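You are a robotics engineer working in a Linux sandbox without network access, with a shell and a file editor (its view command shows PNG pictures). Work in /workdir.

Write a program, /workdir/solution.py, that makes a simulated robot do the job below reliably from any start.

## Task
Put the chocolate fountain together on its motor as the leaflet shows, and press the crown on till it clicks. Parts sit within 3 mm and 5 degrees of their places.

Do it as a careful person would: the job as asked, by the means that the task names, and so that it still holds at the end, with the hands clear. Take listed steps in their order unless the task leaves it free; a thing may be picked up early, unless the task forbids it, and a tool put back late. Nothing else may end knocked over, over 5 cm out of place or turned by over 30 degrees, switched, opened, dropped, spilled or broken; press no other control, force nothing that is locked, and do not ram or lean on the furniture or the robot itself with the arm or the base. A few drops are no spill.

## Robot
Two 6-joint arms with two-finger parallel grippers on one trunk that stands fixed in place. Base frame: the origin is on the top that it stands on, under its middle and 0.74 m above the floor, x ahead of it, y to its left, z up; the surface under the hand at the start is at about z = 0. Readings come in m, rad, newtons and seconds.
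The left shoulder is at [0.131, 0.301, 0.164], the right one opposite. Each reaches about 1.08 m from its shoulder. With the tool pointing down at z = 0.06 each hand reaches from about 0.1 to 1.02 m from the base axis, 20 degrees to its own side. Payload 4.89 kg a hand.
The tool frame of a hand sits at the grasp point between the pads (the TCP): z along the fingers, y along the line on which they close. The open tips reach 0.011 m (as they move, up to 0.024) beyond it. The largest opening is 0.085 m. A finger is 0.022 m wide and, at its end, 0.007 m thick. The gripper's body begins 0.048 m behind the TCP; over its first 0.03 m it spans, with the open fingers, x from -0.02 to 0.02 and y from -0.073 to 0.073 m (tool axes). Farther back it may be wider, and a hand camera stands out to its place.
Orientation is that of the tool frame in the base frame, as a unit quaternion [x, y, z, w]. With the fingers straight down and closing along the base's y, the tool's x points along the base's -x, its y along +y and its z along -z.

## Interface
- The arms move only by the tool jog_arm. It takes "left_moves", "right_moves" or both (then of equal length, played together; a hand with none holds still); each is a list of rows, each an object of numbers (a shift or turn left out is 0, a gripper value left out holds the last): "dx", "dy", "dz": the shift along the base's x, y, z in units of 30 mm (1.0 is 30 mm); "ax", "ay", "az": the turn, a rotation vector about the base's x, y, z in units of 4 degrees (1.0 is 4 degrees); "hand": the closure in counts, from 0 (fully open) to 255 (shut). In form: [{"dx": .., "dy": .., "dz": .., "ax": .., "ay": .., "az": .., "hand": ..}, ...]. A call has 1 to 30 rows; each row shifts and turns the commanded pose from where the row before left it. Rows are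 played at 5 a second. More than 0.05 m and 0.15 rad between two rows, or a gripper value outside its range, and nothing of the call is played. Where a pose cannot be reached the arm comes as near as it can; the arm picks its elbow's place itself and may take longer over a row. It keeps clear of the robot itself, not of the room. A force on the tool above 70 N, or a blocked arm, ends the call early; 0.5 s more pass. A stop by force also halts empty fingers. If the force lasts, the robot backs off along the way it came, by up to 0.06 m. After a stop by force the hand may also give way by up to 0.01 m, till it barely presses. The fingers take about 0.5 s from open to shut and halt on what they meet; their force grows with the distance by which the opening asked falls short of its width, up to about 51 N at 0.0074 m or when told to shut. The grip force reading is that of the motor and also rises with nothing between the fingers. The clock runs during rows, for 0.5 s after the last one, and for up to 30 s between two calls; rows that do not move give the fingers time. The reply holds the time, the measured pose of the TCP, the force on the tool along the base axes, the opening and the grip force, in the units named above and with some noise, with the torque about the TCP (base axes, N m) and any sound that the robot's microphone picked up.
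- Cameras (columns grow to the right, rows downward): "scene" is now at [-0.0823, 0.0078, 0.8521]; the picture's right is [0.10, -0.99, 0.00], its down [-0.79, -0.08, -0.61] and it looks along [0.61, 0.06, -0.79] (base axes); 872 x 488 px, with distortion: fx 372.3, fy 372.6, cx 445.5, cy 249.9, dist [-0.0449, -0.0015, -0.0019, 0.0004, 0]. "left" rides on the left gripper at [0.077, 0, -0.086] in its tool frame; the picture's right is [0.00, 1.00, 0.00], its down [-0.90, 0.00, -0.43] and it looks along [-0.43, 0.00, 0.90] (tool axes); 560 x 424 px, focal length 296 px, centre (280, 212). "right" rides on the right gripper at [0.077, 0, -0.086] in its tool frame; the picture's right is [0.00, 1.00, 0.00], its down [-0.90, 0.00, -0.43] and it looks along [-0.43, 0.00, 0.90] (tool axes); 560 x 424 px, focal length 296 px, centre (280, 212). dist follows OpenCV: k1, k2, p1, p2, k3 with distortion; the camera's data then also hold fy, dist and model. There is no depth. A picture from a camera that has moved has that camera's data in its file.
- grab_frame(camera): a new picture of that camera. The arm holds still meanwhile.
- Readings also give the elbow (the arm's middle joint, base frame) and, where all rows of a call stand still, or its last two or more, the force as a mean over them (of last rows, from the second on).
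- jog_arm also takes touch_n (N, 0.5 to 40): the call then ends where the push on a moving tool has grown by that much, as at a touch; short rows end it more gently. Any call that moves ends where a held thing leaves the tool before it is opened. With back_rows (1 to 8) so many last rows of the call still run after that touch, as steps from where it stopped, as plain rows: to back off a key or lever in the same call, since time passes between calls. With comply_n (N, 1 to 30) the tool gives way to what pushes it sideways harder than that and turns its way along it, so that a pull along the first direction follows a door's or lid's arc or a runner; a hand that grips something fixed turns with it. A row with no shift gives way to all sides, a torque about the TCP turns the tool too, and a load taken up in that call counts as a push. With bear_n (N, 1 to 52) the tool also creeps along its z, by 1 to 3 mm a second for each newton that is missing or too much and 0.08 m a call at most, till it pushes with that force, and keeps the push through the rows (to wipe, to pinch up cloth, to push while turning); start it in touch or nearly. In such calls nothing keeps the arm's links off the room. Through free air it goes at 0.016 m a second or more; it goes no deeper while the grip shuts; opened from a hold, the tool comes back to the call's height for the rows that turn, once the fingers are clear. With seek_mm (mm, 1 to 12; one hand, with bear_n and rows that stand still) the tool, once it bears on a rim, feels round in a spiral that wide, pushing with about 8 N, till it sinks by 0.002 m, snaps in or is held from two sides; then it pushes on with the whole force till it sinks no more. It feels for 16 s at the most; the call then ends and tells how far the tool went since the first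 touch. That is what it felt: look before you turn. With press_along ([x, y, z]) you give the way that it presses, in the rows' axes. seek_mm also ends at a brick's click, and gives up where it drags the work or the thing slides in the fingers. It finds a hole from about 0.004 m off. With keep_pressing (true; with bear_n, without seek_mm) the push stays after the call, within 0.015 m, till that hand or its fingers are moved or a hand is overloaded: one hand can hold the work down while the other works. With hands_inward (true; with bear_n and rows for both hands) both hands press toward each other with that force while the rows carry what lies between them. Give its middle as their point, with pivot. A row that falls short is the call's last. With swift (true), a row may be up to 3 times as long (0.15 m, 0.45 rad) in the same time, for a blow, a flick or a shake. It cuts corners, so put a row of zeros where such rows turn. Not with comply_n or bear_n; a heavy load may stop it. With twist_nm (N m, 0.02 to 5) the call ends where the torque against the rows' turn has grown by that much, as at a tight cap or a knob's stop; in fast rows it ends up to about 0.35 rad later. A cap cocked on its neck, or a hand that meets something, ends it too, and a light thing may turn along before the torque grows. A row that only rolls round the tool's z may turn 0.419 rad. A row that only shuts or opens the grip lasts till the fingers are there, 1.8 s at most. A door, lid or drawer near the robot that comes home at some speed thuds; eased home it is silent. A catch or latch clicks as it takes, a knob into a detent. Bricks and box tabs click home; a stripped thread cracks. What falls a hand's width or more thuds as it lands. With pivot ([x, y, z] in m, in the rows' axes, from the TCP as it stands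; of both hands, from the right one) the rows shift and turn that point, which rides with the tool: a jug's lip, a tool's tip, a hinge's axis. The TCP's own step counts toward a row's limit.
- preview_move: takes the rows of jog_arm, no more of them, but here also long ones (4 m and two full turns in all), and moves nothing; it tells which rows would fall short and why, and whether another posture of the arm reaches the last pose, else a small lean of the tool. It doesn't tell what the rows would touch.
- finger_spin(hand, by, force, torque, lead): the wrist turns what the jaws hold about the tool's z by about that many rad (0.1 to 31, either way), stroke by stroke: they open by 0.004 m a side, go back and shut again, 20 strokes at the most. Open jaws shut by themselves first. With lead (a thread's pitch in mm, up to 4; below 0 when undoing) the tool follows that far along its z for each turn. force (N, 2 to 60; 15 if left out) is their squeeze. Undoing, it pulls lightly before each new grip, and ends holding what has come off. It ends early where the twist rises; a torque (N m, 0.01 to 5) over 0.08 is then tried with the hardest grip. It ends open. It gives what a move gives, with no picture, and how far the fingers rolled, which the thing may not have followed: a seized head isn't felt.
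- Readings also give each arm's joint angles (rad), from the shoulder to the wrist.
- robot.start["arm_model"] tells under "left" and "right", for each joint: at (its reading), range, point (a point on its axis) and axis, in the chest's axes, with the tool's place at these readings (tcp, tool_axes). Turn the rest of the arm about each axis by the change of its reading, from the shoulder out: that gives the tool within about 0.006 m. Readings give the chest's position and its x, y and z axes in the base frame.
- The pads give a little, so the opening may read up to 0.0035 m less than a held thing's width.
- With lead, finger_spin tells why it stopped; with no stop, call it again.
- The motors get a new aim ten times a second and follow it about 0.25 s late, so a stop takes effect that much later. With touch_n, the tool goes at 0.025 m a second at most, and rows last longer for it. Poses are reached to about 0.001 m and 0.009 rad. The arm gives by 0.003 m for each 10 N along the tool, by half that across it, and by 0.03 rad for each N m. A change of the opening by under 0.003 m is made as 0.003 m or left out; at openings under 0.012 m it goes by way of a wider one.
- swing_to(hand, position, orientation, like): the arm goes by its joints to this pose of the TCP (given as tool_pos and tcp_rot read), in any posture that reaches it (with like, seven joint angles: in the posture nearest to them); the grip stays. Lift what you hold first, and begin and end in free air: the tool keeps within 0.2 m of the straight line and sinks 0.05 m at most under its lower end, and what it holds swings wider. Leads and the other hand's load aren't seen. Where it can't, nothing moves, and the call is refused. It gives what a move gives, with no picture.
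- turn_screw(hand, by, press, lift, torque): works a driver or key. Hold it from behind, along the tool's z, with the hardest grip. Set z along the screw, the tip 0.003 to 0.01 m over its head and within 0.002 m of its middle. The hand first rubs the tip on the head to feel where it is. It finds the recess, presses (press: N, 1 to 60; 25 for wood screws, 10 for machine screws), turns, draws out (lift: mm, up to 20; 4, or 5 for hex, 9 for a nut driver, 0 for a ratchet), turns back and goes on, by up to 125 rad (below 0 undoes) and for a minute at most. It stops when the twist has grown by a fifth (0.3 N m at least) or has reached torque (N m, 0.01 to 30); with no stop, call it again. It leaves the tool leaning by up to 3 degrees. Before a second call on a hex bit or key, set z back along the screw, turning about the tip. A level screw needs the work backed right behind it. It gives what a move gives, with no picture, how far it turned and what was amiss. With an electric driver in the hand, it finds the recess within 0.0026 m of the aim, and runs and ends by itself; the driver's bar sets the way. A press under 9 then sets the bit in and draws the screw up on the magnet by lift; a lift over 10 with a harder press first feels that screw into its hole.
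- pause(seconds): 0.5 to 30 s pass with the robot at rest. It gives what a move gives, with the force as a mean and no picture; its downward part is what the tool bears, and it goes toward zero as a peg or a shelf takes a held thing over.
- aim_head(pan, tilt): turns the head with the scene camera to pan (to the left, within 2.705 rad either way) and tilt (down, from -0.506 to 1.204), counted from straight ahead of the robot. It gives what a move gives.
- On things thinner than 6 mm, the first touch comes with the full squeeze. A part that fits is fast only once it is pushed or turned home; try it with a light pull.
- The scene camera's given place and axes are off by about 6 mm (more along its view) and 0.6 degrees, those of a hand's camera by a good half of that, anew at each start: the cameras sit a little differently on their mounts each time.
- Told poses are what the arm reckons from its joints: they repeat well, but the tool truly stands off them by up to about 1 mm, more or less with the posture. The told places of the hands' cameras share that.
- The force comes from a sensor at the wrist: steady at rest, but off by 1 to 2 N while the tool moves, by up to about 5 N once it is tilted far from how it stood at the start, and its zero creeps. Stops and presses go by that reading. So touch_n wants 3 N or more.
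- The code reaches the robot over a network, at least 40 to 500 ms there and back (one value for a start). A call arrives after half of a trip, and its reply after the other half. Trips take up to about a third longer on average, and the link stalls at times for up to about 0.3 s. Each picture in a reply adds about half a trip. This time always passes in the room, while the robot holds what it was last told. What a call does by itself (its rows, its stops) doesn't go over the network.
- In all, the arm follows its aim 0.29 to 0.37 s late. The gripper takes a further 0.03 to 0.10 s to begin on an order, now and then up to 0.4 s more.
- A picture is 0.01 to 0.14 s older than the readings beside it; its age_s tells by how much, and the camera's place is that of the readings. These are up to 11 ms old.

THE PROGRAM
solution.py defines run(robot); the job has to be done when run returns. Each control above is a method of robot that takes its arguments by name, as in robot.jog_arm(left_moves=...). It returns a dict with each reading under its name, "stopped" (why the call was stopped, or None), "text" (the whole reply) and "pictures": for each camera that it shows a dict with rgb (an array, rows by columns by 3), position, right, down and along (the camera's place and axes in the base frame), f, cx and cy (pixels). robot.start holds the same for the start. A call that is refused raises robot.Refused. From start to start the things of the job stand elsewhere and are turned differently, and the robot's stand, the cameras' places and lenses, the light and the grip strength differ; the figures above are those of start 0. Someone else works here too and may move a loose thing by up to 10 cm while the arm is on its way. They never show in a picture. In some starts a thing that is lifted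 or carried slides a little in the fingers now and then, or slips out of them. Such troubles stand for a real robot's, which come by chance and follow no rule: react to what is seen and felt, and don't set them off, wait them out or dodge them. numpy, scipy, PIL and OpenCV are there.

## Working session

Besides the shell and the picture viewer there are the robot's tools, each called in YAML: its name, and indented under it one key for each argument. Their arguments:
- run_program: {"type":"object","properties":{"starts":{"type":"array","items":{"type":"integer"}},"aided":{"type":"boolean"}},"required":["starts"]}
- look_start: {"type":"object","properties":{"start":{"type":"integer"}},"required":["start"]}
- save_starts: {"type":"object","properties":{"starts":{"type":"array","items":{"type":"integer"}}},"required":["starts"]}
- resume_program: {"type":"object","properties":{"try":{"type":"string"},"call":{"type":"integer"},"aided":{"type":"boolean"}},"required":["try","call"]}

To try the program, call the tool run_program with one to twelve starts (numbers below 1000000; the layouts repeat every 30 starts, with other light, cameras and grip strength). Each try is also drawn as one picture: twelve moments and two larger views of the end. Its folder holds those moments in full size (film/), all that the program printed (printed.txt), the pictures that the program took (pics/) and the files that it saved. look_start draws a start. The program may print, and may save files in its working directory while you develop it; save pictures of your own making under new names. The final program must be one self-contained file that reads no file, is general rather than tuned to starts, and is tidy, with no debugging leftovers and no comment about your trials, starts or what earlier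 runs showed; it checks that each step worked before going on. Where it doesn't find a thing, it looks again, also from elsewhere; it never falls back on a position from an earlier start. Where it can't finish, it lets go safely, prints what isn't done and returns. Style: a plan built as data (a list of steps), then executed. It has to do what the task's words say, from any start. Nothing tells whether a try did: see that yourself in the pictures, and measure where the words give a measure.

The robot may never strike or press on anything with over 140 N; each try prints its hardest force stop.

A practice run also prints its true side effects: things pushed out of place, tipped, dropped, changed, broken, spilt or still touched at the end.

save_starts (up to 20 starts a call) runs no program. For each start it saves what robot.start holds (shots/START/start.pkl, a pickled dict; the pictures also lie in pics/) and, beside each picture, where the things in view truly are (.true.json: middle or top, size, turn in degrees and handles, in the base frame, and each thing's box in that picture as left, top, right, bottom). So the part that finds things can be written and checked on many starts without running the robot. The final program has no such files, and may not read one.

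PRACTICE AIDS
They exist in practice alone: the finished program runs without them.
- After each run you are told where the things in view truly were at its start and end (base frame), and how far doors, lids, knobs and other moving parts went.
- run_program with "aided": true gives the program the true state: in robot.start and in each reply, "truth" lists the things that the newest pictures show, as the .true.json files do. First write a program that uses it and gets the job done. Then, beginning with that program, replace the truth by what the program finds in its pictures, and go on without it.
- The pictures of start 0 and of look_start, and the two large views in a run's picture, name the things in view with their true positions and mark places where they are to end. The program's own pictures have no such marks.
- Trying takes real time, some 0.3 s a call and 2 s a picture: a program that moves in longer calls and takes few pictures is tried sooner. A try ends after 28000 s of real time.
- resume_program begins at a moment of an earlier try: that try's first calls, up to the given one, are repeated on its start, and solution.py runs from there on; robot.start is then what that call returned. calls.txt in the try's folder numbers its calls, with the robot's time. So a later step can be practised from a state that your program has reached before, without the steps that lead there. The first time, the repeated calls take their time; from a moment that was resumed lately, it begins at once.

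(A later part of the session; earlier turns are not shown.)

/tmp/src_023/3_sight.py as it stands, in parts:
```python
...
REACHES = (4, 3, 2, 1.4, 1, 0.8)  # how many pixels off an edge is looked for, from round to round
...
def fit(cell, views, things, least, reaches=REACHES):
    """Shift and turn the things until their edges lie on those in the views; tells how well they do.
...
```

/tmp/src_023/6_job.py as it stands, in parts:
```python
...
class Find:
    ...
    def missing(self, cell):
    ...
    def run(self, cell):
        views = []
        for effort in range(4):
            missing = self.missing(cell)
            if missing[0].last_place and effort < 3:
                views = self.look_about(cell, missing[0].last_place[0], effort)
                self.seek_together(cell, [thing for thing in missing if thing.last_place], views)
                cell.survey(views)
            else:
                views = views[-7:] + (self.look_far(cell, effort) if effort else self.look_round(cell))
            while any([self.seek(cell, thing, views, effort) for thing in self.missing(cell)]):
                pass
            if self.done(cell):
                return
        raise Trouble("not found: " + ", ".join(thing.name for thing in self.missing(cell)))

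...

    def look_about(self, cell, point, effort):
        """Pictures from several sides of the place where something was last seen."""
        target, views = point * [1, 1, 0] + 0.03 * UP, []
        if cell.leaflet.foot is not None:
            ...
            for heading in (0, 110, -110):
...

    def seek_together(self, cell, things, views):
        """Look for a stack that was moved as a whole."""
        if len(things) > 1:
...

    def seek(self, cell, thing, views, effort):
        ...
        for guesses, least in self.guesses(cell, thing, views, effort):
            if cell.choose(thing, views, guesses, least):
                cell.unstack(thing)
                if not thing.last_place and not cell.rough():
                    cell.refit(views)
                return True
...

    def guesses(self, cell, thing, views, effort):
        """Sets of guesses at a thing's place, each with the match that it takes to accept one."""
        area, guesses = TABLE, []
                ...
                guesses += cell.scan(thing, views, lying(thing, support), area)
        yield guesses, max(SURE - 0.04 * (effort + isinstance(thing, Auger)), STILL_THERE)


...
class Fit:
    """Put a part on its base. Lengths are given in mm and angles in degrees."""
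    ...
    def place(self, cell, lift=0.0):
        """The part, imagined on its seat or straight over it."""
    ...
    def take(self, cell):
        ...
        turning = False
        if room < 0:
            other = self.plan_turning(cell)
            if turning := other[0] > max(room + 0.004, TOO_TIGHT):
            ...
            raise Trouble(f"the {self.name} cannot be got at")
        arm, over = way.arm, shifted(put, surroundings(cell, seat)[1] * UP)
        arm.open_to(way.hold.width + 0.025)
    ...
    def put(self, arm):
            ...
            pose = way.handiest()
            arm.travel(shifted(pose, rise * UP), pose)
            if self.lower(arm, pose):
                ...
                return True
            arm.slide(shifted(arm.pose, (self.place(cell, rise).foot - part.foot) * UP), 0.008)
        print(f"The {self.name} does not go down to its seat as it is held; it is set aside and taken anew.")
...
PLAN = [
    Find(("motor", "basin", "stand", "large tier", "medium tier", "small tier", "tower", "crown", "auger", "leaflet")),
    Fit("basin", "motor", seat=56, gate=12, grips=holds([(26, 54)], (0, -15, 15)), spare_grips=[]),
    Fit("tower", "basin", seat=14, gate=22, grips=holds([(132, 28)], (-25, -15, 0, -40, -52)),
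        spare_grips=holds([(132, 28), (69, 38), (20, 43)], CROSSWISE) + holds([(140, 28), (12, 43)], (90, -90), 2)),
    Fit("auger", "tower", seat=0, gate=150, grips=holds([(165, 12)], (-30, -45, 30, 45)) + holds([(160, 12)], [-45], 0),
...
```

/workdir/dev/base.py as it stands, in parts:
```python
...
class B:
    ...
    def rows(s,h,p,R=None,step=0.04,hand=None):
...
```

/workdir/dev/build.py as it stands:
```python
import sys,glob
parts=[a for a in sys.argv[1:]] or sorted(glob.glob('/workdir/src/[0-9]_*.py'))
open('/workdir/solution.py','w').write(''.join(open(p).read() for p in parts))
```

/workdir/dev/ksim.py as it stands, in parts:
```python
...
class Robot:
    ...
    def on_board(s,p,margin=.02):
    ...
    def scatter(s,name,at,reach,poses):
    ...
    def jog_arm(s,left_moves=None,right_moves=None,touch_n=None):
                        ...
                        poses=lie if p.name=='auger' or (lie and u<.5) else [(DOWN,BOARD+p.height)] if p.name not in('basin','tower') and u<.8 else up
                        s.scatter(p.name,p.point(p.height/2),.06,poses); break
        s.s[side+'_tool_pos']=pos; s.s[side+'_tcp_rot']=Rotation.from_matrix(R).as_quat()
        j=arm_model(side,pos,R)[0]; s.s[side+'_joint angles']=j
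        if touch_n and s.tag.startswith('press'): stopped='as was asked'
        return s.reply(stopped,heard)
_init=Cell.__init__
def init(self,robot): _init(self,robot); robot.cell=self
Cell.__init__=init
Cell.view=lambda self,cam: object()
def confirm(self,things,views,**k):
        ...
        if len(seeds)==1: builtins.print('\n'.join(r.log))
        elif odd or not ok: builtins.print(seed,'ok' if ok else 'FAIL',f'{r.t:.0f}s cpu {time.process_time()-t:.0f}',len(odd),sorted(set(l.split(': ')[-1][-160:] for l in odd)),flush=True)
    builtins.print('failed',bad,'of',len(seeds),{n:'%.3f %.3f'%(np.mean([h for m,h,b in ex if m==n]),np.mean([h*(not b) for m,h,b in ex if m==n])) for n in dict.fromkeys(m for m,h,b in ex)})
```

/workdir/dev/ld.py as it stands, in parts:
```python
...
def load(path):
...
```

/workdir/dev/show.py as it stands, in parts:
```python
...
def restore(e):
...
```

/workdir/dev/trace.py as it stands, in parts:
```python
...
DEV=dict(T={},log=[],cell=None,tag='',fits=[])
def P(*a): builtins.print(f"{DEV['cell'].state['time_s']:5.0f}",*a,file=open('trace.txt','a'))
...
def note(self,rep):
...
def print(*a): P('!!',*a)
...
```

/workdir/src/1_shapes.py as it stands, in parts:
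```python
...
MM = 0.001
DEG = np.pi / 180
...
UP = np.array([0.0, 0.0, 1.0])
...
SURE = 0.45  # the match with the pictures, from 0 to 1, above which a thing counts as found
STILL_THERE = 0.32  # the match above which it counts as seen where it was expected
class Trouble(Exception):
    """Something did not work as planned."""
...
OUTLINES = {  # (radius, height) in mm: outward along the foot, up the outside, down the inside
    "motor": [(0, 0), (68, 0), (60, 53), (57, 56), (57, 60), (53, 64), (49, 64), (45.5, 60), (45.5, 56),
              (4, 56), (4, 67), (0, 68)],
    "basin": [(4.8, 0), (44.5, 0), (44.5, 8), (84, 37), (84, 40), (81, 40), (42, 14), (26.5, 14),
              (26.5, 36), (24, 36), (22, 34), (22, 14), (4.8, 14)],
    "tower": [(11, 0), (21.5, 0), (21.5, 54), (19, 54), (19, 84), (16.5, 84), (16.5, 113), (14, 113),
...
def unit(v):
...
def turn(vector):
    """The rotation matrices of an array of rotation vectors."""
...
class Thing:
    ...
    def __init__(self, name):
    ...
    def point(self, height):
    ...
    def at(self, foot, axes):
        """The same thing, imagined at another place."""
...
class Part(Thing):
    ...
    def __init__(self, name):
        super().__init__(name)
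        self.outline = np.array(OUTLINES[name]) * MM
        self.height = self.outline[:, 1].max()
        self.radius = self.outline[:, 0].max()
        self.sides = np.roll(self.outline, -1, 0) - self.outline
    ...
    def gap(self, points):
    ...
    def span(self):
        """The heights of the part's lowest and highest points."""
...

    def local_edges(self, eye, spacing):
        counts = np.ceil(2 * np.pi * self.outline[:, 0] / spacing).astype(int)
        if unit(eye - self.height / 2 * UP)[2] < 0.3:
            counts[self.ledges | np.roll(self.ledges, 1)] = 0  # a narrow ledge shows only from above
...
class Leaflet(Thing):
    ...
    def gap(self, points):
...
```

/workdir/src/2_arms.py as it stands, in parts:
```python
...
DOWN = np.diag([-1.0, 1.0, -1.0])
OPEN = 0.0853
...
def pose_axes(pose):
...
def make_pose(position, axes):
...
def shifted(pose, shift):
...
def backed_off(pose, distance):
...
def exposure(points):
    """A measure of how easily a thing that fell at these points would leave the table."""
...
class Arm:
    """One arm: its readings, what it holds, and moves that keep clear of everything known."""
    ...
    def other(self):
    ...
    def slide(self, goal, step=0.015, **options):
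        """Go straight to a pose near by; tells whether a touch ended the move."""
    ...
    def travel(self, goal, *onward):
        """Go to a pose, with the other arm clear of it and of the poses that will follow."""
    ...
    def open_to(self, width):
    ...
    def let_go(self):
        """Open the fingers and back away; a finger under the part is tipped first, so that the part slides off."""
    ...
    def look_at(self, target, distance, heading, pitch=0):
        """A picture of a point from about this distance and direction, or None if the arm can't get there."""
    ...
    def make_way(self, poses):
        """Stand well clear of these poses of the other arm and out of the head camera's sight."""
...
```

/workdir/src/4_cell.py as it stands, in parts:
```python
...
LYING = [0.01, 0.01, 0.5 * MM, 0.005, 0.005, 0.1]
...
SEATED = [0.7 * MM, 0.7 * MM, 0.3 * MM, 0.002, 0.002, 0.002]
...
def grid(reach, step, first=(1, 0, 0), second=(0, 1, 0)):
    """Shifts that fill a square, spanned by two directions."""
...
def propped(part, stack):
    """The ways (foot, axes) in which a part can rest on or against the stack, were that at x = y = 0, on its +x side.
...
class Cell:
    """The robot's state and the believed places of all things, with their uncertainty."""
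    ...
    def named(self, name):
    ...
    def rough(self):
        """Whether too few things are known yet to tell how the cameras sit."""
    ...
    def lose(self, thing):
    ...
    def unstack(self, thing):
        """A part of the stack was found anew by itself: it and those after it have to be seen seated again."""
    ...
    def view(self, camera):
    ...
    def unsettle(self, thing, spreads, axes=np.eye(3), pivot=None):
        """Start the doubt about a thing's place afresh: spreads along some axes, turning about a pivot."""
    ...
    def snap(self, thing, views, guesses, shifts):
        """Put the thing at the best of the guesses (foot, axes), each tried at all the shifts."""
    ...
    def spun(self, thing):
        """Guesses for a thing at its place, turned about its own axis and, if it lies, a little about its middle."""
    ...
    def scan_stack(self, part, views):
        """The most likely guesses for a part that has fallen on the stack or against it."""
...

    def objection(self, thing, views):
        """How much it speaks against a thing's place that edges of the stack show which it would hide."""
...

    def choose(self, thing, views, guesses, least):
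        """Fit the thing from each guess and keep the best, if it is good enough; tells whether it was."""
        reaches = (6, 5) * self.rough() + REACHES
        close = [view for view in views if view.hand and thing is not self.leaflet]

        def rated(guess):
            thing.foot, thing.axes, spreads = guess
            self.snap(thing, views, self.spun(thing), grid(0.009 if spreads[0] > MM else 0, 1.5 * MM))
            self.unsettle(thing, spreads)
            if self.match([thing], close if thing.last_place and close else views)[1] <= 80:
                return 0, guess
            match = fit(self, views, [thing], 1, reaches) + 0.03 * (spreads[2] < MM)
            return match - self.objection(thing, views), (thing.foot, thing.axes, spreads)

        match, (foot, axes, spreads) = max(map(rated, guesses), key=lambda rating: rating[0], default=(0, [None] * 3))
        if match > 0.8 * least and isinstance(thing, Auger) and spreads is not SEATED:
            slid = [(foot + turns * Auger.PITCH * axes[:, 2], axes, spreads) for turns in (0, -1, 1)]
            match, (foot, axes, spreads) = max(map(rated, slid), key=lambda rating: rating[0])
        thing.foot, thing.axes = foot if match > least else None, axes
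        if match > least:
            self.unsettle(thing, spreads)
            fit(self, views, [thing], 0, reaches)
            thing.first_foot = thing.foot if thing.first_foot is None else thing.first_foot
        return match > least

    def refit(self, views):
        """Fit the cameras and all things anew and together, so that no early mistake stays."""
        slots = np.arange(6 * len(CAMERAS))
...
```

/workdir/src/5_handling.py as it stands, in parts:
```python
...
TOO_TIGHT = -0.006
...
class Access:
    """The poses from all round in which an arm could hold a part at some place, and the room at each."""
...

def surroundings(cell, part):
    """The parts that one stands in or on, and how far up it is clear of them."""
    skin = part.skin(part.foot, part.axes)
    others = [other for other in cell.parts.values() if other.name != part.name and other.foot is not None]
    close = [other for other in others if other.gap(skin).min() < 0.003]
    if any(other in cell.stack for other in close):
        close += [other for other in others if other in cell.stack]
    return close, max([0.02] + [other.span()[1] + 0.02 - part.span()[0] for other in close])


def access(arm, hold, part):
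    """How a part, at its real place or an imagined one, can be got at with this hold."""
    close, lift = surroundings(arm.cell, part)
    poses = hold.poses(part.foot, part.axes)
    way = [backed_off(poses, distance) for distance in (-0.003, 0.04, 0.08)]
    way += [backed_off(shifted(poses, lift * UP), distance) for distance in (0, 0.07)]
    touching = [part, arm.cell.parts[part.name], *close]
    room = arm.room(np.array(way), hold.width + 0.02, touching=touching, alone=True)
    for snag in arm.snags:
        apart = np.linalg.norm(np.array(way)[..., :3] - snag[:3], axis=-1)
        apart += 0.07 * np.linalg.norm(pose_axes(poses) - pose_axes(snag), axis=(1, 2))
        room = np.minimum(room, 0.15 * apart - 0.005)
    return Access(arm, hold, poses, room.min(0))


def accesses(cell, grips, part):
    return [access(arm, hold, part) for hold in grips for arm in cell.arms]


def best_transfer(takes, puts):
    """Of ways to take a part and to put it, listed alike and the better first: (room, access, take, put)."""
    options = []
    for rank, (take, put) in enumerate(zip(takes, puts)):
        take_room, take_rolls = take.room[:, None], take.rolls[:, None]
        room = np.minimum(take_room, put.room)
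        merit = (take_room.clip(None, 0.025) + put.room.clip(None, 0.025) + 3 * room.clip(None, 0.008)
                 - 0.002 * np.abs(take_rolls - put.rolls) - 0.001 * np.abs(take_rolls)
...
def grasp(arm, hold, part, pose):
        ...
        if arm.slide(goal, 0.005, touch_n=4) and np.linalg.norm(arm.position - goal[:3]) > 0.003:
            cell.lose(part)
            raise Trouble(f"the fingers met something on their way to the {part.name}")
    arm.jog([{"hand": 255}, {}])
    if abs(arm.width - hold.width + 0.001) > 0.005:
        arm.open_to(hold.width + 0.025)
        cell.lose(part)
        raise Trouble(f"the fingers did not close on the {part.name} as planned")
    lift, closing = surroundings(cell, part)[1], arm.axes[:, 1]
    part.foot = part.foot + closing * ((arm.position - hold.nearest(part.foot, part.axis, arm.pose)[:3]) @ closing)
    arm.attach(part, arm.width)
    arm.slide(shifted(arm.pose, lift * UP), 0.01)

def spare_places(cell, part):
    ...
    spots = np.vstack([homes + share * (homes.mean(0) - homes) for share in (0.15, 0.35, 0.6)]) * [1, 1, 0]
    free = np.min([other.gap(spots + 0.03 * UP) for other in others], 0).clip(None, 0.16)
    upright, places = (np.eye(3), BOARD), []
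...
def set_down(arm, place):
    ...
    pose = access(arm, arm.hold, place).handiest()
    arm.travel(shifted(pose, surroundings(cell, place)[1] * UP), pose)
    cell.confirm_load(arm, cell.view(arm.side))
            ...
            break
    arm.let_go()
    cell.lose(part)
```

View /tmp/a.png

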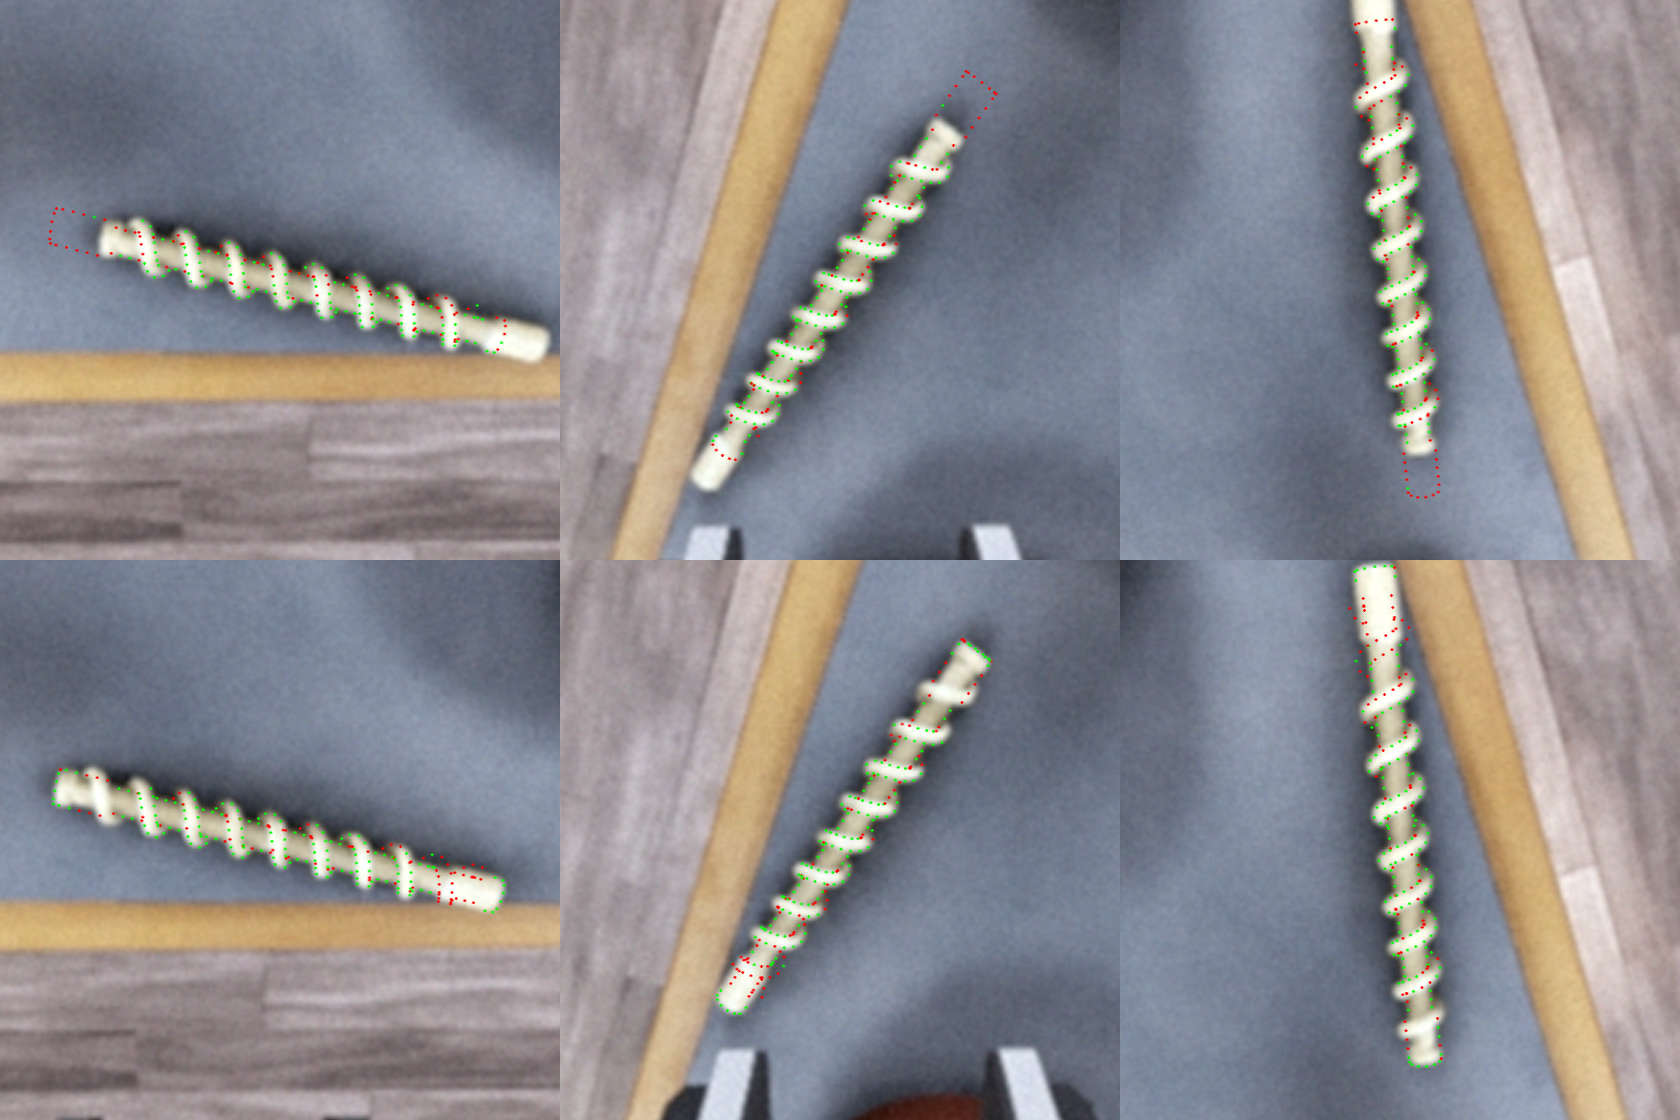

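```bash
cd /workdir && python - <<'E'
p='src/4_cell.py'; s=open(p).read()
old=s[s.index('    def objection(self, thing, views):'):s.index('    def refit(self, views):')]
new='''    def choose(self, thing, views, guesses, least):
        """Fit the thing from each guess and keep the best, if it is good enough; tells whether it was."""
        reaches = (6, 5) * self.rough() + REACHES
        close = [view for view in views if view.hand and thing is not self.leaflet]

        def best_of(options):
            tried = [(0, None, np.eye(3), None)]
            for thing.foot, thing.axes, spreads in options:
                self.snap(thing, views, self.spun(thing), grid(0.009 if spreads[0] > MM else 0, 1.5 * MM))
                self.unsettle(thing, spreads)
                if self.match([thing], close if thing.last_place and close else views)[1] > 80:
                    match = fit(self, views, [thing], 1, reaches) + 0.03 * (spreads[2] < MM)
                    tried.append((match, thing.foot, thing.axes, spreads))
            return max(tried, key=lambda option: option[0])

        match, thing.foot, thing.axes, spreads = best_of(guesses)
        if isinstance(thing, Auger) and match > 0.8 * least and spreads is not SEATED:
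            match, thing.foot, thing.axes, spreads = best_of([(*place, spreads) for place in thing.look_alikes()])
        if match > least:
            self.unsettle(thing, spreads)
            fit(self, views, [thing], 0, reaches)
            thing.first_foot = thing.foot if thing.first_foot is None else thing.first_foot
        else:
            thing.foot = None
        return match > least

'''
s=s.replace(old,new); open(p,'w').write(s)
p='src/1_shapes.py'; s=open(p).read()
s=s.replace('''    def local_edges(self, eye, spacing):
        points, tangents = super().local_edges(eye, spacing)
''','''    def look_alikes(self):
        """Places (foot, axes) at which the flight looks much the same: slid by a pitch, or end for end."""
        return [(self.point(height + turns * self.PITCH), self.axes @ flip) for turns in (0, -1, 1)
                for height, flip in ((0, np.eye(3)), (20 * MM + 8 * self.PITCH, np.diag([1, -1, -1])))]

    def local_edges(self, eye, spacing):
        points, tangents = super().local_edges(eye, spacing)
''')
open(p,'w').write(s)
E
cd dev; cat > t29.py <<'E'
from show import *
L=load('/workdir/runs/025_start1024/log.pkl')
e=L[29]; c=restore(e); p=c.all['auger']; p.last_place=L[28]['places']['auger'][0]+[0.05,0.2,0],np.eye(3)
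views=[c.view(L[i]) for i in range(29,33)]
f,a=L[33]['places']['auger']
print(c.choose(p,views,[(f,a,LYING)],.41),p.point(.085),p.axis,c.match([p],views))
E
python t29.py
```

```text
True [ 0.68 -0.13  0.02] [0.25 0.97 0.  ] (np.float64(0.513417722556512), 798)
```

```bash
cd /workdir && python - <<'E'
p='src/5_handling.py'; s=open(p).read()
old=s[s.index('def surroundings(cell, part):'):s.index('def accesses(cell')]
new='''def surroundings(cell, part):
    """The parts that one stands in, and the shift that takes it clear of these and of any that it leans on."""
    skin = part.skin(part.foot, part.axes, 0.015)
    gaps = {other: other.gap(skin).min() for other in cell.parts.values()
            if other.name != part.name and other.foot is not None}
    close = [other for other, gap in gaps.items() if gap < 0.01]
    if not close:
        return [], 0.02 * UP
    if any(other in cell.stack for other in close):
        close += [other for other in gaps if other in cell.stack and other not in close]
    inside = np.array([gaps[other] < -0.004 for other in close])
    away = unit((part.point(part.balance) - close[0].point(close[0].balance)) * [1, 1, 0])
    for slant in (0, 0.5, 1, 3, 0):
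        shifts = np.arange(0.004, 0.3, 0.004)[:, None] * unit(UP + slant * away)
        along = np.array([other.gap(skin + shifts[:, None]).min(1) for other in close])
        if along[~inside].min(initial=0) > -0.005:
            break
    return close * bool(inside.any()), shifts[((along.min(0) > 0.02) & (shifts[:, 2] > 0.018)).argmax()]


def access(arm, hold, part):
    """How a part, at its real place or an imagined one, can be got at with this hold."""
    close, lift = surroundings(arm.cell, part)
    poses = hold.poses(part.foot, part.axes)
    way = [backed_off(poses, distance) for distance in (-0.003, 0.04, 0.08)]
    way += [backed_off(shifted(poses, lift), distance) for distance in (0, 0.07)]
    touching = [part, arm.cell.parts[part.name], *close]
    room = arm.room(np.array(way), hold.width + 0.02, touching=touching, alone=True)
    for snag in arm.snags:
        apart = np.linalg.norm(np.array(way)[..., :3] - snag[:3], axis=-1)
        apart += 0.07 * np.linalg.norm(pose_axes(poses) - pose_axes(snag), axis=(1, 2))
        room = np.minimum(room, 0.15 * apart - 0.005)
    return Access(arm, hold, poses, room.min(0))


'''
s=s.replace(old,new)
s=s.replace('''            cell.lose(part)
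            raise Trouble(f"the fingers met''','''            arm.snags.append(goal)
            cell.lose(part)
            raise Trouble(f"the fingers met''')
s=s.replace('''        arm.open_to(hold.width + 0.025)
        cell.lose(part)
''','''        arm.open_to(hold.width + 0.025)
        arm.snags.append(goal)
        cell.lose(part)
''')
s=s.replace('arm.slide(shifted(arm.pose, lift * UP), 0.01)','arm.slide(shifted(arm.pose, lift), 0.01)')
s=s.replace('shifted(pose, surroundings(cell, place)[1] * UP)','shifted(pose, surroundings(cell, place)[1])')
s=s.replace('for other in others], 0).clip(None, 0.16)','for other in others], 0).clip(None, 0.16) - 0.4 * exposure(spots)')
s=s.replace('''    arm.let_go()
    cell.lose(part)
''','''    arm.let_go()
    cell.lose(part)
    part.was_set_down = True
''')
open(p,'w').write(s)
p='src/1_shapes.py'; s=open(p).read()
s=s.replace('''        super().__init__(name)
        self.outline = np.array(OUTLINES[name]) * MM
''','''        super().__init__(name)
        self.was_set_down = False
        self.outline = np.array(OUTLINES[name]) * MM
''')
open(p,'w').write(s)
p='src/6_job.py'; s=open(p).read()
s=s.replace('shifted(put, surroundings(cell, seat)[1] * UP)','shifted(put, surroundings(cell, seat)[1])')
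s=s.replace('arm.travel(shifted(pose, rise * UP), pose)','arm.travel(shifted(pose, rise), pose)')
s=s.replace('(self.place(cell, rise).foot - part.foot) * UP','(self.place(cell).foot + rise - part.foot) * UP')
s=s.replace('        if room < 0:\n            other','        if room < TOO_TIGHT * part.was_set_down:\n            other')
s=s.replace('''                views = self.look_about(cell, missing[0].last_place[0], effort)
''','''                middle = cell.stack[0].foot if effort == 2 else None
                spot = missing[0].last_place[0] if middle is None else middle
                views = self.look_about(cell, spot * [1, 1, 0] + 0.03 * UP, 0.32 + 0.08 * effort, 55 * effort)
''')
old=s[s.index('    def look_about(self'):s.index('    def seek_together(self')]
s=s.replace(old,'''    def look_about(self, cell, target, distance, heading):
        """Pictures of a point from several sides of a heading, given in degrees."""
        views = []
        if cell.leaflet.foot is not None:
            arm = max((arm for arm in cell.arms if not arm.load), key=lambda arm: arm.outward * target[1])
            for aside in (0, 110, -110):
                views.append(arm.look_at(target, distance, (heading + aside) * DEG))
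            arm.make_way([make_pose(target + 0.2 * UP, DOWN)])
        return [view for view in views if view] + [cell.view("scene")]

''')
s=s.replace('''            if cell.choose(thing, views, guesses, least):
                cell.unstack(thing)
''','''            if cell.choose(thing, views, guesses, least) and self.vouch(cell, thing, least):
                cell.unstack(thing)
''')
s=s.replace('''    def guesses(self, cell, thing, views, effort):
''','''    def vouch(self, cell, thing, least):
        """Whether a part that was found again also shows in new pictures, aimed at its supposed place."""
        if thing.last_place and thing is not cell.leaflet:
            views = self.look_about(cell, thing.point(thing.height / 2), 0.28, -30)
            if fit(cell, views, [thing], least) <= least:
                thing.foot = None
        return thing.foot is not None

    def guesses(self, cell, thing, views, effort):
''')
s=s.replace('''        yield guesses, max(SURE - 0.04 * (effort + isinstance(thing, Auger)), STILL_THERE)
''','''        least = max(SURE - 0.04 * (effort + isinstance(thing, Auger)), STILL_THERE)
        yield guesses, least
        if step and thing.last_place and all(part.foot is not None for part in cell.stack):
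            yield cell.scan_stack(thing, views), least
''')
open(p,'w').write(s)
E
cd dev; python - <<'E'
s=open('ksim.py').read()
s=s.replace("                        s.scatter(p.name,p.point(p.height/2),.06,poses); break\n","""                        s.scatter(p.name,p.point(p.height/2),.06,poses)
                        if os.environ.get('PROP') and s.rng.random()<.7:
                            rests=propped(p,s.cell.stack); low=[r for r in rests if p.at(*r).span()[0]<.014]
                            for k in range(50):
                                pool=low if s.rng.random()<.6 else rests; f,a=pool[s.rng.integers(len(pool))]; sp=turn(UP*s.rng.uniform(.6,2*np.pi-.6)); q=p.at(s.cell.stack[0].foot*[1,1,0]+sp@f,sp@a)
                                if s.on_board(q.foot) and all(o.gap(q.skin(q.foot,q.axes)).min()>.004 for o in s.true.values() if o is not p and o.name not in [t.name for t in s.cell.stack]):
                                    p.foot,p.axes=q.foot,q.axes; s.log.append(f'PROP {p.name} mid {(f+a[:,2]*p.height/2)*1e3} axis {a[:,2]} low {q.span()[0]:.3f}'); break
                        break
""")
s=s.replace("sorted(set(l.split(': ')[-1][-160:] for l in odd)),flush=True)","sorted(set(l.split(': ')[-1][-160:] for l in odd)),'' if ok else [l for l in r.log if l.startswith('PROP') or ' to [' in l][-1:],flush=True)")
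open('ksim.py','w').write(s)
E
cat > t31.py <<'E'
from ksim import *
r=Robot(3,0); c=Cell(r)
for n,t in r.true.items(): c.named(n).foot,c.named(n).axes=t.foot,t.axes
for st in PLAN[1:8]:
    p=c.parts[st.name]; t=time.process_time(); a=surroundings(c,p); b=surroundings(c,st.place(c)); print(st.name,[o.name for o in a[0]],a[1]*1e3,[o.name for o in b[0]],b[1]*1e3,round(c.stack[-1].span()[1]*0+max(s.span()[1] for s in c.stack)+.02-st.place(c).foot[2],3),round(time.process_time()-t,3))
    p.foot=st.place(c).foot; c.stack.append(p)
E
python t31.py
```

```text
basin [] [ 0.  0. 20.] ['motor'] [ 0.  0. 36.] 0.032 0.023
tower [] [ 0.  0. 20.] ['motor', 'basin'] [ 0.  0. 48.] 0.046 0.015
auger ['stand'] [ 0.  0. 56.] ['motor', 'basin', 'tower'] [  0.   0. 172.] 0.17 0.01
large tier [] [ 0.  0. 20.] ['tower', 'auger', 'motor', 'basin'] [  0.   0. 156.] 0.153 0.026
medium tier [] [ 0.  0. 20.] ['tower', 'auger', 'large tier', 'motor', 'basin'] [  0.   0. 124.] 0.123 0.019
small tier [] [ 0.  0. 20.] ['tower', 'auger', 'medium tier', 'motor', 'basin', 'large tier'] [ 0.  0. 96.] 0.095 0.012
crown [] [ 0.  0. 20.] ['tower', 'auger', 'small tier', 'motor', 'basin', 'large tier', 'medium tier'] [ 0.  0. 52.] 0.051 0.006
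```

```bash
cd /workdir/dev && (python ksim.py 0 0 29 > /tmp/k0.txt 2>&1 &) ; PROP=1 timeout 570 python ksim.py 0.3 100 129 > /tmp/k1.txt 2>&1; cat /tmp/k0.txt; cut -c1-330 /tmp/k1.txt
```

```text
failed 0 of 30 {'basin': '0.079 0.000', 'tower': '0.070 0.002', 'auger': '0.117 0.001', 'large tier': '0.159 0.009', 'medium tier': '0.150 0.004', 'small tier': '0.170 0.012', 'crown': '0.122 0.002'}
102 FAIL 431s cpu 62 9 ['the large tier cannot be got at'] ['PROP large tier mid [103.63   0.69  55.15] axis [-0.88  0.14 -0.45] low 0.008']
104 FAIL 433s cpu 39 17 ['!! The medium tier does not go down to its seat as it is held; it is set aside and taken anew.', 'there is no place to set the medium tier down'] ['PROP medium tier mid [ 44.12  -0.06 159.99] axis [-0.89 -0.01 -0.46] low 0.123']
106 FAIL 71s cpu 7 9 ['the basin cannot be got at'] ['PROP basin mid [131.02  -0.43  63.02] axis [-0.4  -0.18 -0.9 ] low 0.008']
114 FAIL 70s cpu 8 9 ['the basin cannot be got at'] ['PROP basin mid [103.5   -1.89  93.14] axis [ 0.62 -0.78 -0.07] low 0.008']
117 FAIL 74s cpu 8 9 ['the basin cannot be got at'] ['PROP basin mid [75.87  0.84 93.96] axis [-0.88  0.35 -0.32] low 0.008']
```

```bash
cd /workdir && cat > dev/inject.py <<'E'


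# ======== development: let go of parts in mid-carry, to practise the recoveries ========
TODO={'basin','tower','auger','large tier','medium tier','small tier','crown'}
_put,_jog=Fit.put,Arm.jog
RNG=[None]
def put(self,arm):
    if RNG[0] is None: RNG[0]=np.random.default_rng(int(abs(arm.cell.robot.start['left_tool_pos'][0])*1e6+arm.cell.robot.start['pictures']['scene']['f']*1e3))
    DEV['arm']=self.name in TODO; TODO.discard(self.name)
    try: return _put(self,arm)
    finally: DEV['arm']=False
def jog(self,rows,**o):
    if DEV.get('arm') and self.load and not o and len(rows)>4 and not DEV.get('off'):
        z=np.cumsum([r['dz'] for r in rows]); first=int(np.argmax(z>.3))
        DEV['arm']=False; k=int(RNG[0].integers(max(first-2,0),max(first+1,len(rows)-2))); rows=[dict(r) for r in rows[:k+2]]
        at=self.load.foot+.03*np.sum([[r['dx'],r['dy'],r['dz']] for r in rows[:k+1]],0)
        rows[k]['hand']=float(np.clip((OPEN-self.width-.012)/0.0003353,0,255)); P('  INJECT',self.load.name,k,at*1e3,'from stack %.0f'%(np.linalg.norm((at-self.cell.stack[0].foot)[:2])*1e3))
        name=self.load.name; self.cell.note(self.cell.robot.jog_arm(**{f'{self.side}_moves':rows+[{}]*2}))
        return _jog(self,[{'hand':255},{}])
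    return _jog(self,rows,**o)
Fit.put,Arm.jog=put,jog
E
python dev/build.py src/[0-9]_*.py dev/trace.py dev/inject.py
```

```text
(no output)
```

run_program:
  starts: [200,201,202,203,204,205,206,207]
  aided: true

```text
start 200: the program ran to its end; ended at 1504 s after 538 calls; force stops 0; side effects: none; picture: runs/027_start200/film.png
truly, at the start (base frame, m): fountain motor middle [0.472, 0.025, 0.042], turned 87.0 degrees; fountain basin middle [0.471, -0.175, 0.028], turned 91.0 degrees; fountain tower middle [0.69, -0.128, 0.083], turned 96.0 degrees; fountain auger middle [0.613, -0.282, 0.097], turned 91.0 degrees; large fountain tier middle [0.501, 0.448, 0.026], turned 25.0 degrees; medium fountain tier middle [0.654, 0.11, 0.026], turned -64.0 degrees; small fountain tier middle [0.413, 0.271, 0.026], turned -16.0 degrees; fountain crown middle [0.632, 0.433, 0.022], turned 86.0 degrees; auger stand middle [0.613, -0.282, 0.026], turned 91.0 degrees; grey prep board middle [0.521, 0.076, 0.004], turned 91.0 degrees; fountain leaflet middle [0.22, 0.028, 0.133], turned 93.0 degrees
truly, at the end (base frame, m): fountain motor middle [0.472, 0.025, 0.042], turned 87.0 degrees; fountain basin middle [0.471, 0.026, 0.084], turned 110.0 degrees; fountain tower middle [0.471, 0.026, 0.153], turned 111.0 degrees; fountain auger middle [0.472, 0.026, 0.163], turned -164.0 degrees; large fountain tier middle [0.471, 0.025, 0.133], turned -28.0 degrees; medium fountain tier middle [0.471, 0.025, 0.163], turned -61.0 degrees; small fountain tier middle [0.348, 0.256, 0.032], turned 54.0 degrees; fountain crown middle [0.632, 0.433, 0.022], turned 86.0 degrees; fountain leaflet middle [0.225, 0.028, 0.133], turned 92.0 degrees

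start 201: the program ran to its end; ended at 1224 s after 536 calls; force stops 0; side effects: none; picture: runs/027_start201/film.png
truly, at the start (base frame, m): fountain motor middle [0.514, 0.028, 0.042], turned -83.0 degrees; fountain basin middle [0.485, -0.2, 0.028], turned 90.0 degrees; fountain tower middle [0.537, -0.337, 0.083], turned -167.0 degrees; fountain auger middle [0.625, -0.31, 0.097], turned 90.0 degrees; large fountain tier middle [0.442, 0.47, 0.026], turned 18.0 degrees; medium fountain tier middle [0.673, 0.181, 0.026], turned 85.0 degrees; small fountain tier middle [0.437, 0.196, 0.026], turned -155.0 degrees; fountain crown middle [0.635, 0.425, 0.022], turned 43.0 degrees; auger stand middle [0.625, -0.31, 0.026], turned 90.0 degrees; grey prep board middle [0.54, 0.05, 0.004], turned 90.0 degrees; fountain leaflet middle [0.208, -0.044, 0.133], turned 101.0 degrees
truly, at the end (base frame, m): fountain motor middle [0.514, 0.028, 0.042], turned -83.0 degrees; fountain basin middle [0.514, 0.027, 0.084], turned 123.0 degrees; fountain tower middle [0.515, 0.027, 0.153], turned -114.0 degrees; fountain auger middle [0.516, 0.027, 0.163], turned -85.0 degrees; large fountain tier middle [0.515, 0.027, 0.133], turned -47.0 degrees; medium fountain tier middle [0.515, 0.027, 0.163], turned 72.0 degrees; small fountain tier middle [0.515, 0.027, 0.191], turned -159.0 degrees; fountain crown middle [0.515, 0.027, 0.23], turned -10.0 degrees

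start 202: the program ran to its end; ended at 1911 s after 740 calls; force stops 0; side effects: none; picture: runs/027_start202/film.png
truly, at the start (base frame, m): fountain motor middle [0.573, 0.088, 0.042], turned 30.0 degrees; fountain basin middle [0.479, -0.182, 0.028], turned 90.0 degrees; fountain tower middle [0.473, -0.058, 0.083], turned 107.0 degrees; fountain auger middle [0.619, -0.292, 0.097], turned 90.0 degrees; large fountain tier middle [0.479, 0.425, 0.026], turned 156.0 degrees; medium fountain tier middle [0.549, 0.265, 0.026], turned 67.0 degrees; small fountain tier middle [0.385, 0.161, 0.026], turned 64.0 degrees; fountain crown middle [0.612, 0.441, 0.022], turned 113.0 degrees; grey prep board middle [0.534, 0.068, 0.004], turned 90.0 degrees; auger stand middle [0.619, -0.292, 0.026], turned 90.0 degrees; fountain leaflet middle [0.191, -0.076, 0.133], turned 91.0 degrees
truly, at the end (base frame, m): fountain motor middle [0.573, 0.088, 0.042], turned 30.0 degrees; fountain basin middle [0.572, 0.087, 0.084], turned 153.0 degrees; fountain tower middle [0.572, 0.088, 0.153], turned -48.0 degrees; fountain auger middle [0.572, 0.088, 0.163], turned -91.0 degrees; large fountain tier middle [0.573, 0.088, 0.133], turned -141.0 degrees; medium fountain tier middle [0.573, 0.088, 0.163], turned 34.0 degrees; small fountain tier middle [0.573, 0.087, 0.191], turned 37.0 degrees; fountain crown middle [0.572, 0.088, 0.23], turned 72.0 degrees; fountain leaflet middle [0.191, -0.076, 0.133], turned 91.0 degrees; auger stand middle [0.619, -0.292, 0.026], turned 90.0 degrees; grey prep board middle [0.534, 0.068, 0.004], turned 90.0 degrees

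start 203: the program ran to its end; ended at 1290 s after 444 calls; force stops 0; side effects: choc tower was dropped, not set down; choc large was dropped, not set down; picture: runs/027_start203/film.png
truly, at the start (base frame, m): fountain motor middle [0.537, -0.004, 0.042], turned 60.0 degrees; fountain basin middle [0.485, -0.224, 0.028], turned 90.0 degrees; fountain tower middle [0.708, -0.213, 0.083], turned 30.0 degrees; fountain auger middle [0.626, -0.334, 0.097], turned 90.0 degrees; large fountain tier middle [0.475, 0.442, 0.026], turned -77.0 degrees; medium fountain tier middle [0.66, 0.196, 0.026], turned 50.0 degrees; small fountain tier middle [0.402, 0.243, 0.026], turned -9.0 degrees; fountain crown middle [0.609, 0.442, 0.022], turned -31.0 degrees; grey prep board middle [0.539, 0.026, 0.004], turned 90.0 degrees; auger stand middle [0.626, -0.334, 0.026], turned 90.0 degrees; fountain leaflet middle [0.235, -0.126, 0.133], turned 88.0 degrees
truly, at the end (base frame, m): fountain motor middle [0.537, -0.004, 0.042], turned 60.0 degrees; fountain basin middle [0.537, -0.004, 0.084], turned 109.0 degrees; fountain tower middle [0.538, -0.004, 0.153], turned 49.0 degrees; fountain auger middle [0.539, -0.003, 0.163], turned -155.0 degrees; large fountain tier middle [0.43, 0.202, 0.044], turned -100.0 degrees; medium fountain tier middle [0.66, 0.196, 0.026], turned 50.0 degrees; small fountain tier middle [0.402, 0.243, 0.026], turned -9.0 degrees; fountain crown middle [0.609, 0.442, 0.022], turned -31.0 degrees; fountain leaflet middle [0.235, -0.126, 0.133], turned 88.0 degrees

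start 204: the program ran to its end; ended at 933 s after 263 calls; force stops 0; side effects: none; picture: runs/027_start204/film.png
truly, at the start (base frame, m): fountain motor middle [0.616, -0.096, 0.042], turned 2.0 degrees; fountain basin middle [0.471, -0.321, 0.028], turned -171.0 degrees; fountain tower middle [0.651, -0.329, 0.083], turned 148.0 degrees; fountain auger middle [0.616, -0.478, 0.097], turned 89.0 degrees; large fountain tier middle [0.489, 0.285, 0.026], turned 117.0 degrees; medium fountain tier middle [0.658, 0.063, 0.026], turned -74.0 degrees; small fountain tier middle [0.425, -0.116, 0.026], turned 165.0 degrees; fountain crown middle [0.652, 0.266, 0.022], turned 132.0 degrees; auger stand middle [0.616, -0.478, 0.026], turned 89.0 degrees; grey prep board middle [0.535, -0.118, 0.004], turned 89.0 degrees; fountain leaflet middle [0.212, -0.132, 0.133], turned 96.0 degrees
truly, at the end (base frame, m): fountain motor middle [0.616, -0.096, 0.042], turned 2.0 degrees; fountain basin middle [0.617, -0.096, 0.084], turned -167.0 degrees; fountain tower middle [0.359, 0.06, 0.026], turned 136.0 degrees; large fountain tier middle [0.489, 0.285, 0.026], turned 117.0 degrees; medium fountain tier middle [0.658, 0.063, 0.026], turned -74.0 degrees; small fountain tier middle [0.424, -0.108, 0.026], turned 164.0 degrees; fountain crown middle [0.652, 0.266, 0.022], turned 132.0 degrees; fountain leaflet middle [0.212, -0.132, 0.133], turned 96.0 degrees

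start 205: the program ran to its end; ended at 1540 s after 454 calls; force stops 0; side effects: choc tower was dropped, not set down; choc large was dropped, not set down; picture: runs/027_start205/film.png
truly, at the start (base frame, m): fountain motor middle [0.481, 0.0, 0.042], turned -142.0 degrees; fountain basin middle [0.485, -0.2, 0.028], turned 91.0 degrees; fountain tower middle [0.621, -0.176, 0.083], turned -122.0 degrees; fountain auger middle [0.626, -0.309, 0.097], turned 91.0 degrees; large fountain tier middle [0.474, 0.38, 0.026], turned 91.0 degrees; medium fountain tier middle [0.607, 0.351, 0.026], turned -96.0 degrees; small fountain tier middle [0.46, 0.229, 0.026], turned 91.0 degrees; fountain crown middle [0.645, 0.086, 0.022], turned -143.0 degrees; auger stand middle [0.626, -0.309, 0.026], turned 91.0 degrees; grey prep board middle [0.537, 0.05, 0.004], turned 91.0 degrees; fountain leaflet middle [0.212, -0.099, 0.133], turned 100.0 degrees
truly, at the end (base frame, m): fountain motor middle [0.481, 0.0, 0.042], turned -142.0 degrees; fountain basin middle [0.481, 0.0, 0.084], turned 113.0 degrees; fountain tower middle [0.481, 0.001, 0.153], turned -93.0 degrees; fountain auger middle [0.481, 0.001, 0.163], turned 108.0 degrees; large fountain tier middle [0.464, 0.211, 0.041], turned 69.0 degrees; medium fountain tier middle [0.607, 0.351, 0.026], turned -96.0 degrees; small fountain tier middle [0.459, 0.229, 0.026], turned 91.0 degrees; fountain crown middle [0.645, 0.086, 0.022], turned -143.0 degrees; auger stand middle [0.626, -0.309, 0.026], turned 91.0 degrees

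start 206: the program ran to its end; ended at 849 s after 582 calls; force stops 0; side effects: choc basin is still touched; picture: runs/027_start206/film.png
truly, at the start (base frame, m): fountain motor middle [0.404, 0.03, 0.042], turned -64.0 degrees; fountain basin middle [0.538, -0.109, 0.028], turned -46.0 degrees; fountain tower middle [0.541, 0.077, 0.083], turned 135.0 degrees; fountain auger middle [0.694, -0.171, 0.097], turned 135.0 degrees; large fountain tier middle [0.148, 0.278, 0.026], turned -74.0 degrees; medium fountain tier middle [0.326, 0.226, 0.026], turned -123.0 degrees; small fountain tier middle [0.159, 0.028, 0.026], turned 69.0 degrees; fountain crown middle [0.231, 0.119, 0.022], turned 39.0 degrees; auger stand middle [0.694, -0.171, 0.026], turned 135.0 degrees; grey prep board middle [0.38, 0.024, 0.004], turned 135.0 degrees; fountain leaflet middle [0.272, -0.338, 0.133], turned 137.0 degrees
truly, at the end (base frame, m): fountain motor middle [0.404, 0.03, 0.042], turned -64.0 degrees; fountain basin middle [0.408, 0.028, 0.279], turned -19.0 degrees; fountain tower middle [0.541, 0.077, 0.083], turned 135.0 degrees; fountain auger middle [0.694, -0.171, 0.097], turned 135.0 degrees; large fountain tier middle [0.148, 0.278, 0.026], turned -74.0 degrees; medium fountain tier middle [0.326, 0.226, 0.026], turned -123.0 degrees; small fountain tier middle [0.159, 0.028, 0.026], turned 69.0 degrees; fountain crown middle [0.231, 0.119, 0.022], turned 39.0 degrees; grey prep board middle [0.38, 0.024, 0.004], turned 135.0 degrees; fountain leaflet middle [0.272, -0.338, 0.133], turned 137.0 degrees; auger stand middle [0.694, -0.171, 0.026], turned 135.0 degrees

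start 207: the program ran to its end; ended at 1256 s after 508 calls; force stops 0; side effects: none; picture: runs/027_start207/film.png
truly, at the start (base frame, m): fountain motor middle [0.529, 0.023, 0.042], turned 1.0 degrees; fountain basin middle [0.474, -0.258, 0.028], turned 90.0 degrees; fountain tower middle [0.6, -0.261, 0.083], turned 113.0 degrees; fountain auger middle [0.614, -0.367, 0.097], turned 90.0 degrees; large fountain tier middle [0.473, 0.368, 0.026], turned -118.0 degrees; medium fountain tier middle [0.604, 0.183, 0.026], turned 90.0 degrees; small fountain tier middle [0.365, 0.133, 0.026], turned -148.0 degrees; fountain crown middle [0.656, 0.315, 0.022], turned -101.0 degrees; auger stand middle [0.614, -0.367, 0.026], turned 90.0 degrees; grey prep board middle [0.529, -0.008, 0.004], turned 90.0 degrees; fountain leaflet middle [0.178, -0.064, 0.133], turned 86.0 degrees
truly, at the end (base frame, m): fountain motor middle [0.529, 0.023, 0.042], turned 1.0 degrees; fountain basin middle [0.53, 0.023, 0.084], turned 117.0 degrees; fountain tower middle [0.531, 0.023, 0.153], turned 129.0 degrees; fountain auger middle [0.532, 0.024, 0.163], turned 115.0 degrees; large fountain tier middle [0.531, 0.023, 0.133], turned -179.0 degrees; medium fountain tier middle [0.531, 0.024, 0.163], turned 72.0 degrees; small fountain tier middle [0.531, 0.023, 0.191], turned -92.0 degrees; fountain crown middle [0.531, 0.023, 0.23], turned -121.0 degrees; fountain leaflet middle [0.178, -0.064, 0.133], turned 86.0 degrees
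```

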